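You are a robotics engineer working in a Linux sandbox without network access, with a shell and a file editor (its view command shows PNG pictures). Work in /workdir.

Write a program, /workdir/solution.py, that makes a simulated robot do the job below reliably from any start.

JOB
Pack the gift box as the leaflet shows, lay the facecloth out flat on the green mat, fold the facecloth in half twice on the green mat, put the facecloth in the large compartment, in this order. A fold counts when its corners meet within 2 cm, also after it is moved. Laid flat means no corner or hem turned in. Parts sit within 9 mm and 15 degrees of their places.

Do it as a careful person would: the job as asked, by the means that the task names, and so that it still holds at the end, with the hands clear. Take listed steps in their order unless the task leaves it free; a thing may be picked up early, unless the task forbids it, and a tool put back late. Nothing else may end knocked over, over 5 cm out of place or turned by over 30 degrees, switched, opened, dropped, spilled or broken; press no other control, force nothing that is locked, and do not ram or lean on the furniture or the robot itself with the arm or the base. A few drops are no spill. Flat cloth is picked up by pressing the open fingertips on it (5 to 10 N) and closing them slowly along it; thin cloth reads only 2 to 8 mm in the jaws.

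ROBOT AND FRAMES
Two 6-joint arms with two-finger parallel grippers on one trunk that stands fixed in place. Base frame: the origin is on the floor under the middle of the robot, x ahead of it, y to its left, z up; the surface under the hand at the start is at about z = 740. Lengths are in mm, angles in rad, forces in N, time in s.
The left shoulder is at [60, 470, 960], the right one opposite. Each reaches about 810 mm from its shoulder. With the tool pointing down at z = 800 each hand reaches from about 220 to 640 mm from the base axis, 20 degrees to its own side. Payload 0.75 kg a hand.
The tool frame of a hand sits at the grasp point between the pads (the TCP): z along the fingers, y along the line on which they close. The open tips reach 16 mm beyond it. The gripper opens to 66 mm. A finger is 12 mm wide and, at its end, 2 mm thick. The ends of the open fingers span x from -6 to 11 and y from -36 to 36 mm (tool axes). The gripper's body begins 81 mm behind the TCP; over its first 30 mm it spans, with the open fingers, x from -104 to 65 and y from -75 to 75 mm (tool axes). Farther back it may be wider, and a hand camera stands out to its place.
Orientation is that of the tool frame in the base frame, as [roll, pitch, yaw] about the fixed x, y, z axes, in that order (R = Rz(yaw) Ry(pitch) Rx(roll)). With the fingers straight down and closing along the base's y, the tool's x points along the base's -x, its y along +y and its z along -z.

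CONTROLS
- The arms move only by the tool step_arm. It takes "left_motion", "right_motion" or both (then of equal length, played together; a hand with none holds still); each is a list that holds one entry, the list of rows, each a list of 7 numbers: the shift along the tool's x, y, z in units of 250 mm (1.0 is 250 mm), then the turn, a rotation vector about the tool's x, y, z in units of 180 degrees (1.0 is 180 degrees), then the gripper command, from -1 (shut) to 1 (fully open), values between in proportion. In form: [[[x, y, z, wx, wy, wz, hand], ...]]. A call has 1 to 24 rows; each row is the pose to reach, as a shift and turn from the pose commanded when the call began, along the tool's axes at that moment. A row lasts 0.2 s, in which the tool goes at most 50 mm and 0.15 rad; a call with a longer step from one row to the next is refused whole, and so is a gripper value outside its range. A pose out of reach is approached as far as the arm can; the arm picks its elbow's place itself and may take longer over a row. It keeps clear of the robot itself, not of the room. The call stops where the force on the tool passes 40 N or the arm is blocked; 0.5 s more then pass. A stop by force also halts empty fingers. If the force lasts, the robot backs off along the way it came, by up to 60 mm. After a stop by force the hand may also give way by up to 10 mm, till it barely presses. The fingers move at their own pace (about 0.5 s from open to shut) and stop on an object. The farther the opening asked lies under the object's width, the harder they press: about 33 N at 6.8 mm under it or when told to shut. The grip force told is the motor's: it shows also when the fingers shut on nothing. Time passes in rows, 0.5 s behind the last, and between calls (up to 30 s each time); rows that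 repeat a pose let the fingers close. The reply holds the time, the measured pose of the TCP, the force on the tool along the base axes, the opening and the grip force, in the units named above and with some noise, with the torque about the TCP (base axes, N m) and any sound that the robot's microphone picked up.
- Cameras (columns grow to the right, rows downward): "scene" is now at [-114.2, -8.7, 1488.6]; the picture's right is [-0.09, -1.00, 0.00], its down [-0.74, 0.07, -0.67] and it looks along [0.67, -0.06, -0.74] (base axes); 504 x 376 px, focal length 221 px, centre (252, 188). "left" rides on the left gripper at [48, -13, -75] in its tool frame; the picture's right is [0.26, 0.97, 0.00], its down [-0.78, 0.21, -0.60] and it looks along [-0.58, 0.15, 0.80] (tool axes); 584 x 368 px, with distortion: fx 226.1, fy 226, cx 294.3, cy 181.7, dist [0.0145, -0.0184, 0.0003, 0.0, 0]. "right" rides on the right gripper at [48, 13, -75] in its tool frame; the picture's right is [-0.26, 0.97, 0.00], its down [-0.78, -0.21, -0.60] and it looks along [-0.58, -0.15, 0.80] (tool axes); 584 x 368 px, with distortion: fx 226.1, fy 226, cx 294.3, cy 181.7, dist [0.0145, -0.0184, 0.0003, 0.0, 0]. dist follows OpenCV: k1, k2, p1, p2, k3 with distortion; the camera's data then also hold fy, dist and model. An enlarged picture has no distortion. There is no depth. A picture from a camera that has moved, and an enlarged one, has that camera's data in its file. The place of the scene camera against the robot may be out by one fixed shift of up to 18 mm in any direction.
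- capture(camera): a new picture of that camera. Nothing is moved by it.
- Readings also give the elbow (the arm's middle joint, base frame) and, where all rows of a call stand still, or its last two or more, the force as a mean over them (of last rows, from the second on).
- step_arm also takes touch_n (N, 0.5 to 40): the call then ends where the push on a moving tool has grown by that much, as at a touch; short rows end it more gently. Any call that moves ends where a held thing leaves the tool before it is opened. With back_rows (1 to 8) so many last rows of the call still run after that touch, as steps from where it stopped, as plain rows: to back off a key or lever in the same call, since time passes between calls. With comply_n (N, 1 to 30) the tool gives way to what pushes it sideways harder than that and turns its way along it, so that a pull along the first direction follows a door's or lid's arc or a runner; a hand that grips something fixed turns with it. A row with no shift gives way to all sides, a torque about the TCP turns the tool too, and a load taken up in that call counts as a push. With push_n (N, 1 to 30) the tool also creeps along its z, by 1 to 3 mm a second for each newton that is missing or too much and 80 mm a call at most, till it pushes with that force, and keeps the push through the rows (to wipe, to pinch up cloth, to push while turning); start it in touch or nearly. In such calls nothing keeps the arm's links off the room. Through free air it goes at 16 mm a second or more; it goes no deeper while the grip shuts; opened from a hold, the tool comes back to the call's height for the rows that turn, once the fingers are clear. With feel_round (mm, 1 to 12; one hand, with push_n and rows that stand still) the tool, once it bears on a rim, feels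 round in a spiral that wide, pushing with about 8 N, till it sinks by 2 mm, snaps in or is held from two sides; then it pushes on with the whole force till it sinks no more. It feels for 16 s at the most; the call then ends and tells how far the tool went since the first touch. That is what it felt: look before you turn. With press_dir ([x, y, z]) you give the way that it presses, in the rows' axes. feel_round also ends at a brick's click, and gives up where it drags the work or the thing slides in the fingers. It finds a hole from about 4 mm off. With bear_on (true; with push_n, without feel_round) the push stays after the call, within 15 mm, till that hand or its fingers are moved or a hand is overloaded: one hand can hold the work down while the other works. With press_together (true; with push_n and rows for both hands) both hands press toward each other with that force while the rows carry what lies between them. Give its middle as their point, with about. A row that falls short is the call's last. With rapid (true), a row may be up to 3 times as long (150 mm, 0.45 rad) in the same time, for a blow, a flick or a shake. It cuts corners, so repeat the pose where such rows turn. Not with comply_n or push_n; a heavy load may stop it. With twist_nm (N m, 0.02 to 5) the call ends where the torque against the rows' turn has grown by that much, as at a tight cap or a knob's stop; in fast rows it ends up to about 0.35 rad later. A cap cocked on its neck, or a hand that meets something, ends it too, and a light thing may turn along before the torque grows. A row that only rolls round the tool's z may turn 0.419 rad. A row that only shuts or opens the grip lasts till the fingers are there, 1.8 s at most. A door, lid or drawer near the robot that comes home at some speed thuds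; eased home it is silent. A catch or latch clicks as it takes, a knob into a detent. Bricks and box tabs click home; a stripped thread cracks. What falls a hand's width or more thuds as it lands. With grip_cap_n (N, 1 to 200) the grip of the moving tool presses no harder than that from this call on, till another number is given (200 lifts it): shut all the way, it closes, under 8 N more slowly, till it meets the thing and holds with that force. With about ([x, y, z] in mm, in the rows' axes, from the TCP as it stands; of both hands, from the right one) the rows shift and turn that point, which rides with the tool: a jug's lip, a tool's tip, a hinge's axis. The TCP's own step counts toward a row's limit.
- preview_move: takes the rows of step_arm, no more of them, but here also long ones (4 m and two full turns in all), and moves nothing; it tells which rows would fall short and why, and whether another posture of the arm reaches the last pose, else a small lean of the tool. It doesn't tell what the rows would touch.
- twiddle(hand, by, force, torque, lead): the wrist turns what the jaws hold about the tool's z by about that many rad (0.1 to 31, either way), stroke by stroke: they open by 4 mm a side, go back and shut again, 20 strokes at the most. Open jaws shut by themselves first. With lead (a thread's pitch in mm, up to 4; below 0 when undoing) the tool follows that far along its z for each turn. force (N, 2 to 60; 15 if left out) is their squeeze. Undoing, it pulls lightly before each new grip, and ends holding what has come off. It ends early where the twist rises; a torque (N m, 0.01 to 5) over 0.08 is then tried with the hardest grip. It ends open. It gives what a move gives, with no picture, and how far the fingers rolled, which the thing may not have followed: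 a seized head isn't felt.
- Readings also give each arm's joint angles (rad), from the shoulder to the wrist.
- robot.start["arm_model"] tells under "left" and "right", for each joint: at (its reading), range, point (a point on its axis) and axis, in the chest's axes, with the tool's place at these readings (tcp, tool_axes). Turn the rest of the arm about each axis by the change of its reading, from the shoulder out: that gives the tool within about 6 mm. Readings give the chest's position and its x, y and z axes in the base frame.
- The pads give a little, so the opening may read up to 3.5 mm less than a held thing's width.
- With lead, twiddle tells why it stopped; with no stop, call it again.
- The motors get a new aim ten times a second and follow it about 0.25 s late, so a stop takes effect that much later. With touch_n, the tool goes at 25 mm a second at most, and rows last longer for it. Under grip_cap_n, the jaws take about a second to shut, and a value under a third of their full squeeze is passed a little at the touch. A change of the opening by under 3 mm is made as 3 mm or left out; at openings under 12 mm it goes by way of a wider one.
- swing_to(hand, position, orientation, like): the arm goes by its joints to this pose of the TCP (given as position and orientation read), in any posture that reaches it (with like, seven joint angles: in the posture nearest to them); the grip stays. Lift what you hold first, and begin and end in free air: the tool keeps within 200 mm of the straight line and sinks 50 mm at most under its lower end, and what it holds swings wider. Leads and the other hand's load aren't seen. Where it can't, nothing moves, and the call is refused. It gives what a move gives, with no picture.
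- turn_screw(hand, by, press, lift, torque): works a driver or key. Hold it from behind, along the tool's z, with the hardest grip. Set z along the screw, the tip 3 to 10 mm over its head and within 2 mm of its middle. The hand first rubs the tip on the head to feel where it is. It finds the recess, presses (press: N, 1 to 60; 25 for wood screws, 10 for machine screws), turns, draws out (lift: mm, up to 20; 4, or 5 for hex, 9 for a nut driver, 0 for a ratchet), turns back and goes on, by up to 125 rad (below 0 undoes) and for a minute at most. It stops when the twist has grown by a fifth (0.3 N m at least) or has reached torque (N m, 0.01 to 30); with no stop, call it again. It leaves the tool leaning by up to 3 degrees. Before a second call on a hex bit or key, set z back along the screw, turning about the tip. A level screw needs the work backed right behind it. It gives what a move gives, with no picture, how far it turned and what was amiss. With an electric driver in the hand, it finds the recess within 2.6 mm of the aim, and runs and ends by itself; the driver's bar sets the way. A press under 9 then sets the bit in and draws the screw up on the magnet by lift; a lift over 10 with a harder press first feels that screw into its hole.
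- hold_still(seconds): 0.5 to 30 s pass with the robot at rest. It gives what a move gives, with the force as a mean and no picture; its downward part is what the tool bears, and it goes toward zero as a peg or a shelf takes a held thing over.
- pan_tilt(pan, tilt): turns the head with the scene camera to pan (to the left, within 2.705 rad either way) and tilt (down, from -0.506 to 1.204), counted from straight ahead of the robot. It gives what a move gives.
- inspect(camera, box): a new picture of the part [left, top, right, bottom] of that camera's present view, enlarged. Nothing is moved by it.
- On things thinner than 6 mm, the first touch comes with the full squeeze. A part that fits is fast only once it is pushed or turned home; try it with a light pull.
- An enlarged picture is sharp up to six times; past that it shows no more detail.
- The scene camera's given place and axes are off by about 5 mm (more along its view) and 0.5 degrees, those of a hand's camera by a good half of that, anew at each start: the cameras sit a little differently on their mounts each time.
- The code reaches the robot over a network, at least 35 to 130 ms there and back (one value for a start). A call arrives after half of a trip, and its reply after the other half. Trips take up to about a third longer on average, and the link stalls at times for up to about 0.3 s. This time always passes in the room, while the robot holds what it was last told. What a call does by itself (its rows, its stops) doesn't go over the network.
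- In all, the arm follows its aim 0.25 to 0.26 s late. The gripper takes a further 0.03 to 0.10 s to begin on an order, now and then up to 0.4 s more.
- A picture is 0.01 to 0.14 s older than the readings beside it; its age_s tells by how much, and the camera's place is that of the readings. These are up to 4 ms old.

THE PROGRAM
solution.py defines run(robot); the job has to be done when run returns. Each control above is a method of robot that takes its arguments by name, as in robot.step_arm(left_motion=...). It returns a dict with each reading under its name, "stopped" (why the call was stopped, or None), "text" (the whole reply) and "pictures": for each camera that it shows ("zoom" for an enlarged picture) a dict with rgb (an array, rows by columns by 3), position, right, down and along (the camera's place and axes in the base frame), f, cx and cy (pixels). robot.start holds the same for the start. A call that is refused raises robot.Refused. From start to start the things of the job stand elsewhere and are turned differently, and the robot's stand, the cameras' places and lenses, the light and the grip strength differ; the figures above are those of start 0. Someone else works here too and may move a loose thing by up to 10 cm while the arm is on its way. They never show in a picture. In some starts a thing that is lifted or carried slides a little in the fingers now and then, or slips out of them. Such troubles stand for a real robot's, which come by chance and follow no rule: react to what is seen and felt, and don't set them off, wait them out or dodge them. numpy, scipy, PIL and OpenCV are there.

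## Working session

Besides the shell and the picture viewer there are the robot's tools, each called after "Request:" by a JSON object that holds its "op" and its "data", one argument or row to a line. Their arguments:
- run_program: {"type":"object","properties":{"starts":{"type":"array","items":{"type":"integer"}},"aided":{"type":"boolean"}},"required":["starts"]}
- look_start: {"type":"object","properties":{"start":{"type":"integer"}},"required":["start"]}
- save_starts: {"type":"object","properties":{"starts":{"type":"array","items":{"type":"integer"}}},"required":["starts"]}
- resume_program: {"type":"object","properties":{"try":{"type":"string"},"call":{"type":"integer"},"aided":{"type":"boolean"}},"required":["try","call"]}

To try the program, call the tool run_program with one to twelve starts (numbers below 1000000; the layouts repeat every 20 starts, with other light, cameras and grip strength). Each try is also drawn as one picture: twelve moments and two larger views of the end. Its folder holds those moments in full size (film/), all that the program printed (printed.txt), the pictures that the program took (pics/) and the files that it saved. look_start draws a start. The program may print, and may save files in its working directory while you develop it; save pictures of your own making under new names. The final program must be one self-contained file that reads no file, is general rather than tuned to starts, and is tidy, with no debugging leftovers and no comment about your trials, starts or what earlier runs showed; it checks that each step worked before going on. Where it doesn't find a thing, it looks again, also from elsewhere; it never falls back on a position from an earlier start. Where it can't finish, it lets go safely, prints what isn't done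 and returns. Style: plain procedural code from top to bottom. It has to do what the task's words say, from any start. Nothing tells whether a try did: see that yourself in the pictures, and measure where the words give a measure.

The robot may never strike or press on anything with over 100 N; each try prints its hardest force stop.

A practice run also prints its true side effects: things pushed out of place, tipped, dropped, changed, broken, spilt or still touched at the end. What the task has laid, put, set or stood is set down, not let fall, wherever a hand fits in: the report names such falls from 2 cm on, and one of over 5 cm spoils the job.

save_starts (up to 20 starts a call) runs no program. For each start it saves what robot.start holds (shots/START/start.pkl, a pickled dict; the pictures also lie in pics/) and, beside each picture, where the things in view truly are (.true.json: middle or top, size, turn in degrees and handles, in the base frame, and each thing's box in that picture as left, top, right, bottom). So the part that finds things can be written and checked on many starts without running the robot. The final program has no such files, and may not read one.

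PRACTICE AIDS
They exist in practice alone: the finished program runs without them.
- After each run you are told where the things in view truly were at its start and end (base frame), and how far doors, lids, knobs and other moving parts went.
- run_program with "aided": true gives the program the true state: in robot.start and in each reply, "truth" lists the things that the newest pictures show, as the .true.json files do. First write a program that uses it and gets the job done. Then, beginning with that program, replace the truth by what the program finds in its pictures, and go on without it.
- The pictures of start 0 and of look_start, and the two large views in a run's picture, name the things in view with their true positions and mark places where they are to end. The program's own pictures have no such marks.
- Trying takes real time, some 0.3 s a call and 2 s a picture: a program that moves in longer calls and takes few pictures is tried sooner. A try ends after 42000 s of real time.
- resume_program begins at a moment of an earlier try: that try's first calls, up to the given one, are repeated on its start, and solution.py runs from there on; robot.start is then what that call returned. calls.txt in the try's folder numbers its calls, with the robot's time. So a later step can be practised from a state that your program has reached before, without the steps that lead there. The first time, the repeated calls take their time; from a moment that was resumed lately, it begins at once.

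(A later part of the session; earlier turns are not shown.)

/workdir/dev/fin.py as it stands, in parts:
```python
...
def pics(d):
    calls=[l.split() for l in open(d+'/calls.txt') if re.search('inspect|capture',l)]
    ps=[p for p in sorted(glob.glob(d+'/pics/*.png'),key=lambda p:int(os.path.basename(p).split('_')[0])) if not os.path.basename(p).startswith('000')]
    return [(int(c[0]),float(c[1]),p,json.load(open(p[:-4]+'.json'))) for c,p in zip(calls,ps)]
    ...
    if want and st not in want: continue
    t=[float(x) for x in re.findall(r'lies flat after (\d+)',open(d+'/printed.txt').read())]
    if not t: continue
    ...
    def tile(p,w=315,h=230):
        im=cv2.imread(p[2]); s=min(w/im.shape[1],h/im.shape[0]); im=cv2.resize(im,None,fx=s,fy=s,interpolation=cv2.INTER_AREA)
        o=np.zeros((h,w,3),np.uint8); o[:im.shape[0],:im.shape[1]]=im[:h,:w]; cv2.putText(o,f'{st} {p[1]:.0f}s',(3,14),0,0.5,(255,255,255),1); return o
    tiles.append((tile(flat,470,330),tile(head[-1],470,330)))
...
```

View /workdir/v/a.png

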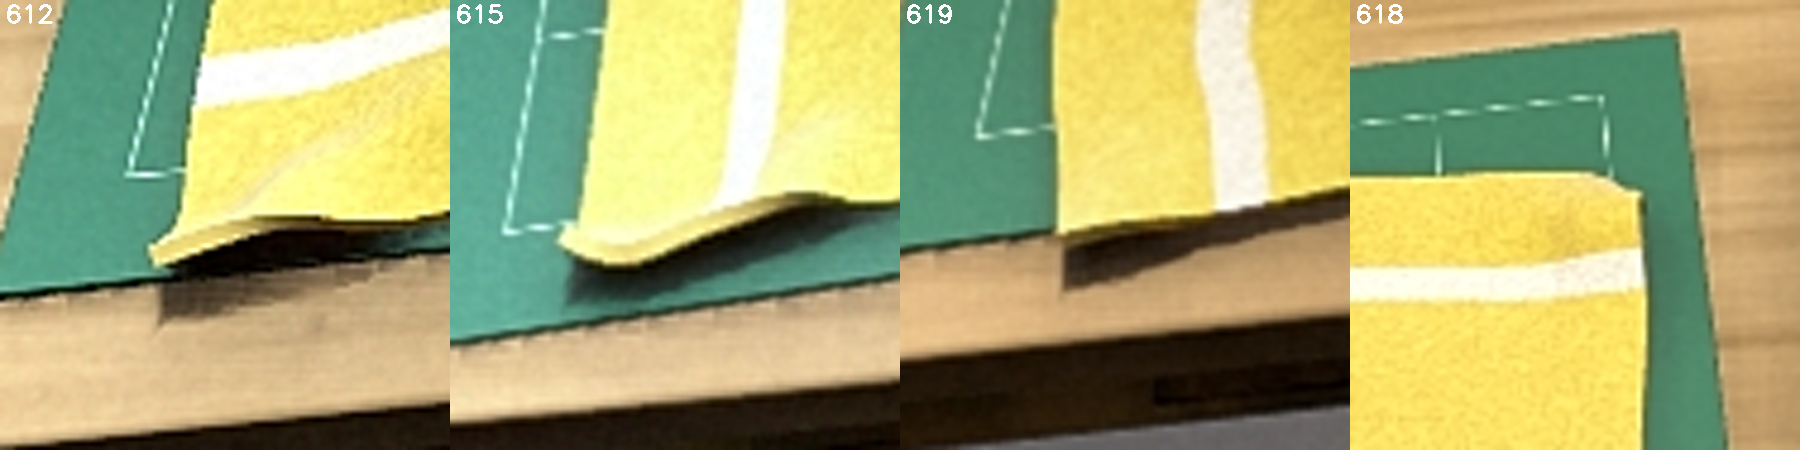

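```bash
cd /workdir; rm -f v/a.png; cat > /tmp/z.py <<'EOF'
import sys,re,glob; sys.path.insert(0,'dev'); sys.argv=['x','057']
from fin import pics
import cv2,numpy as np
def tile(p,st,w=370,h=250):
    im=cv2.imread(p[2]); s=min(w/im.shape[1],h/im.shape[0]); im=cv2.resize(im,None,fx=s,fy=s,interpolation=cv2.INTER_AREA)
    o=np.zeros((h,w,3),np.uint8); o[:im.shape[0],:im.shape[1]]=im[:h,:w]; cv2.putText(o,f'{st} {p[1]:.0f}s',(3,16),0,0.55,(255,255,255),2); return o
rows=[]
for st in ('618','620','617'):
    d='runs/057_start'+st; t=float(re.findall(r'packed after (\d+)',open(d+'/printed.txt').read())[0])
    P=[p for p in pics(d) if p[1]<=t+0.5]
    seq=''.join('r' if p[2].endswith('right.png') else 'l' if p[2].endswith('left.png') else 'z' for p in P)
    if st!='617':
        k=seq.index('rzzrrrr'); idx=[k-1,k,k+2,k+6,k+7]
    else:
        n=len(seq); idx=[n-18,n-15,n-11,n-7,n-1]
    rows.append(np.hstack([tile(P[i],st) for i in idx]))
cv2.imwrite('v/a.png',np.vstack(rows))
EOF
python3 /tmp/z.py
```

```text
(no output)
```

View /workdir/v/a.png

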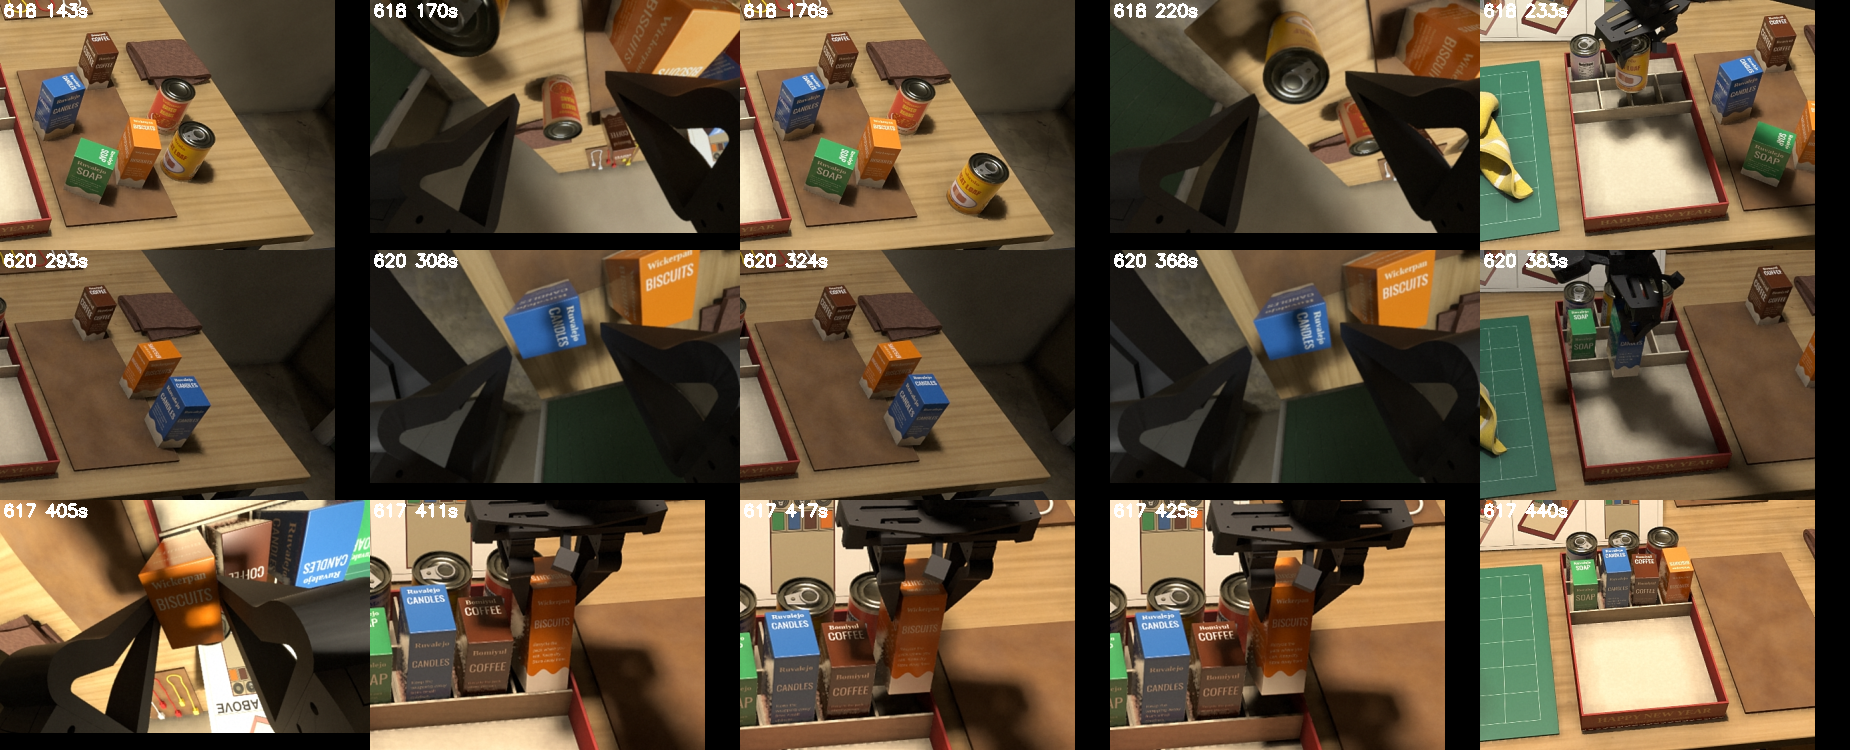

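Request:
{"op": "run_program", "data": {
  "starts": [8],
  "aided": true
}}

```text
start 8: the program ran to its end; ended at 32 s after 23 calls; force stops 0; side effects: none; picture: runs/058_start8/film.png
truly, at the start (base frame, mm): gift box middle [451.0, -225.0, 760.0], turned -90.0 degrees; squid can middle [516.0, -382.0, 790.0], turned 160.0 degrees; meat loaf can middle [320.0, -400.0, 790.0], turned 6.0 degrees; bean can middle [396.0, -422.0, 790.0], turned -9.0 degrees; soap pack middle [484.0, -496.0, 790.0], turned 111.0 degrees; candle pack middle [405.0, -503.0, 801.0], turned 89.0 degrees; coffee pack middle [580.0, -493.0, 791.0], turned -88.0 degrees; biscuit pack middle [500.0, -577.0, 790.0], turned 83.0 degrees; facecloth middle [531.0, 82.0, 766.0], its own corners [[522.0, 150.0, 763.0], [565.0, 90.0, 746.0], [597.0, 130.0, 759.0], [409.0, 15.0, 751.0]], 23% lying open; green mat top [440.0, 92.0, 744.0], turned -88.0 degrees; large compartment top [384.0, -225.0, 743.0], turned -90.0 degrees; green mat middle [440.0, 92.0, 742.0], turned -88.0 degrees; gift goods board middle [451.0, -445.0, 743.0], turned -90.0 degrees
truly, at the end (base frame, mm): gift box middle [451.0, -225.0, 760.0], turned -90.0 degrees; squid can middle [516.0, -382.0, 790.0], turned 160.0 degrees; meat loaf can middle [320.0, -400.0, 790.0], turned 6.0 degrees; bean can middle [396.0, -422.0, 790.0], turned -9.0 degrees; soap pack middle [484.0, -496.0, 790.0], turned 111.0 degrees; candle pack middle [405.0, -503.0, 801.0], turned 89.0 degrees; coffee pack middle [580.0, -493.0, 791.0], turned -88.0 degrees; biscuit pack middle [500.0, -577.0, 790.0], turned 83.0 degrees; facecloth middle [531.0, 82.0, 766.0], its own corners [[522.0, 150.0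, 763.0], [565.0, 90.0, 746.0], [597.0, 130.0, 759.0], [409.0, 15.0, 751.0]], 23% lying open; green mat top [440.0, 92.0, 744.0], turned -88.0 degrees; large compartment top [384.0, -225.0, 743.0], turned -90.0 degrees; gift goods board middle [451.0, -445.0, 743.0], turned -90.0 degrees
Not done: packing the gift box, laying the facecloth flat, folding it twice, putting it in the large compartment. Reason: the left hand could not be calibrated.
```

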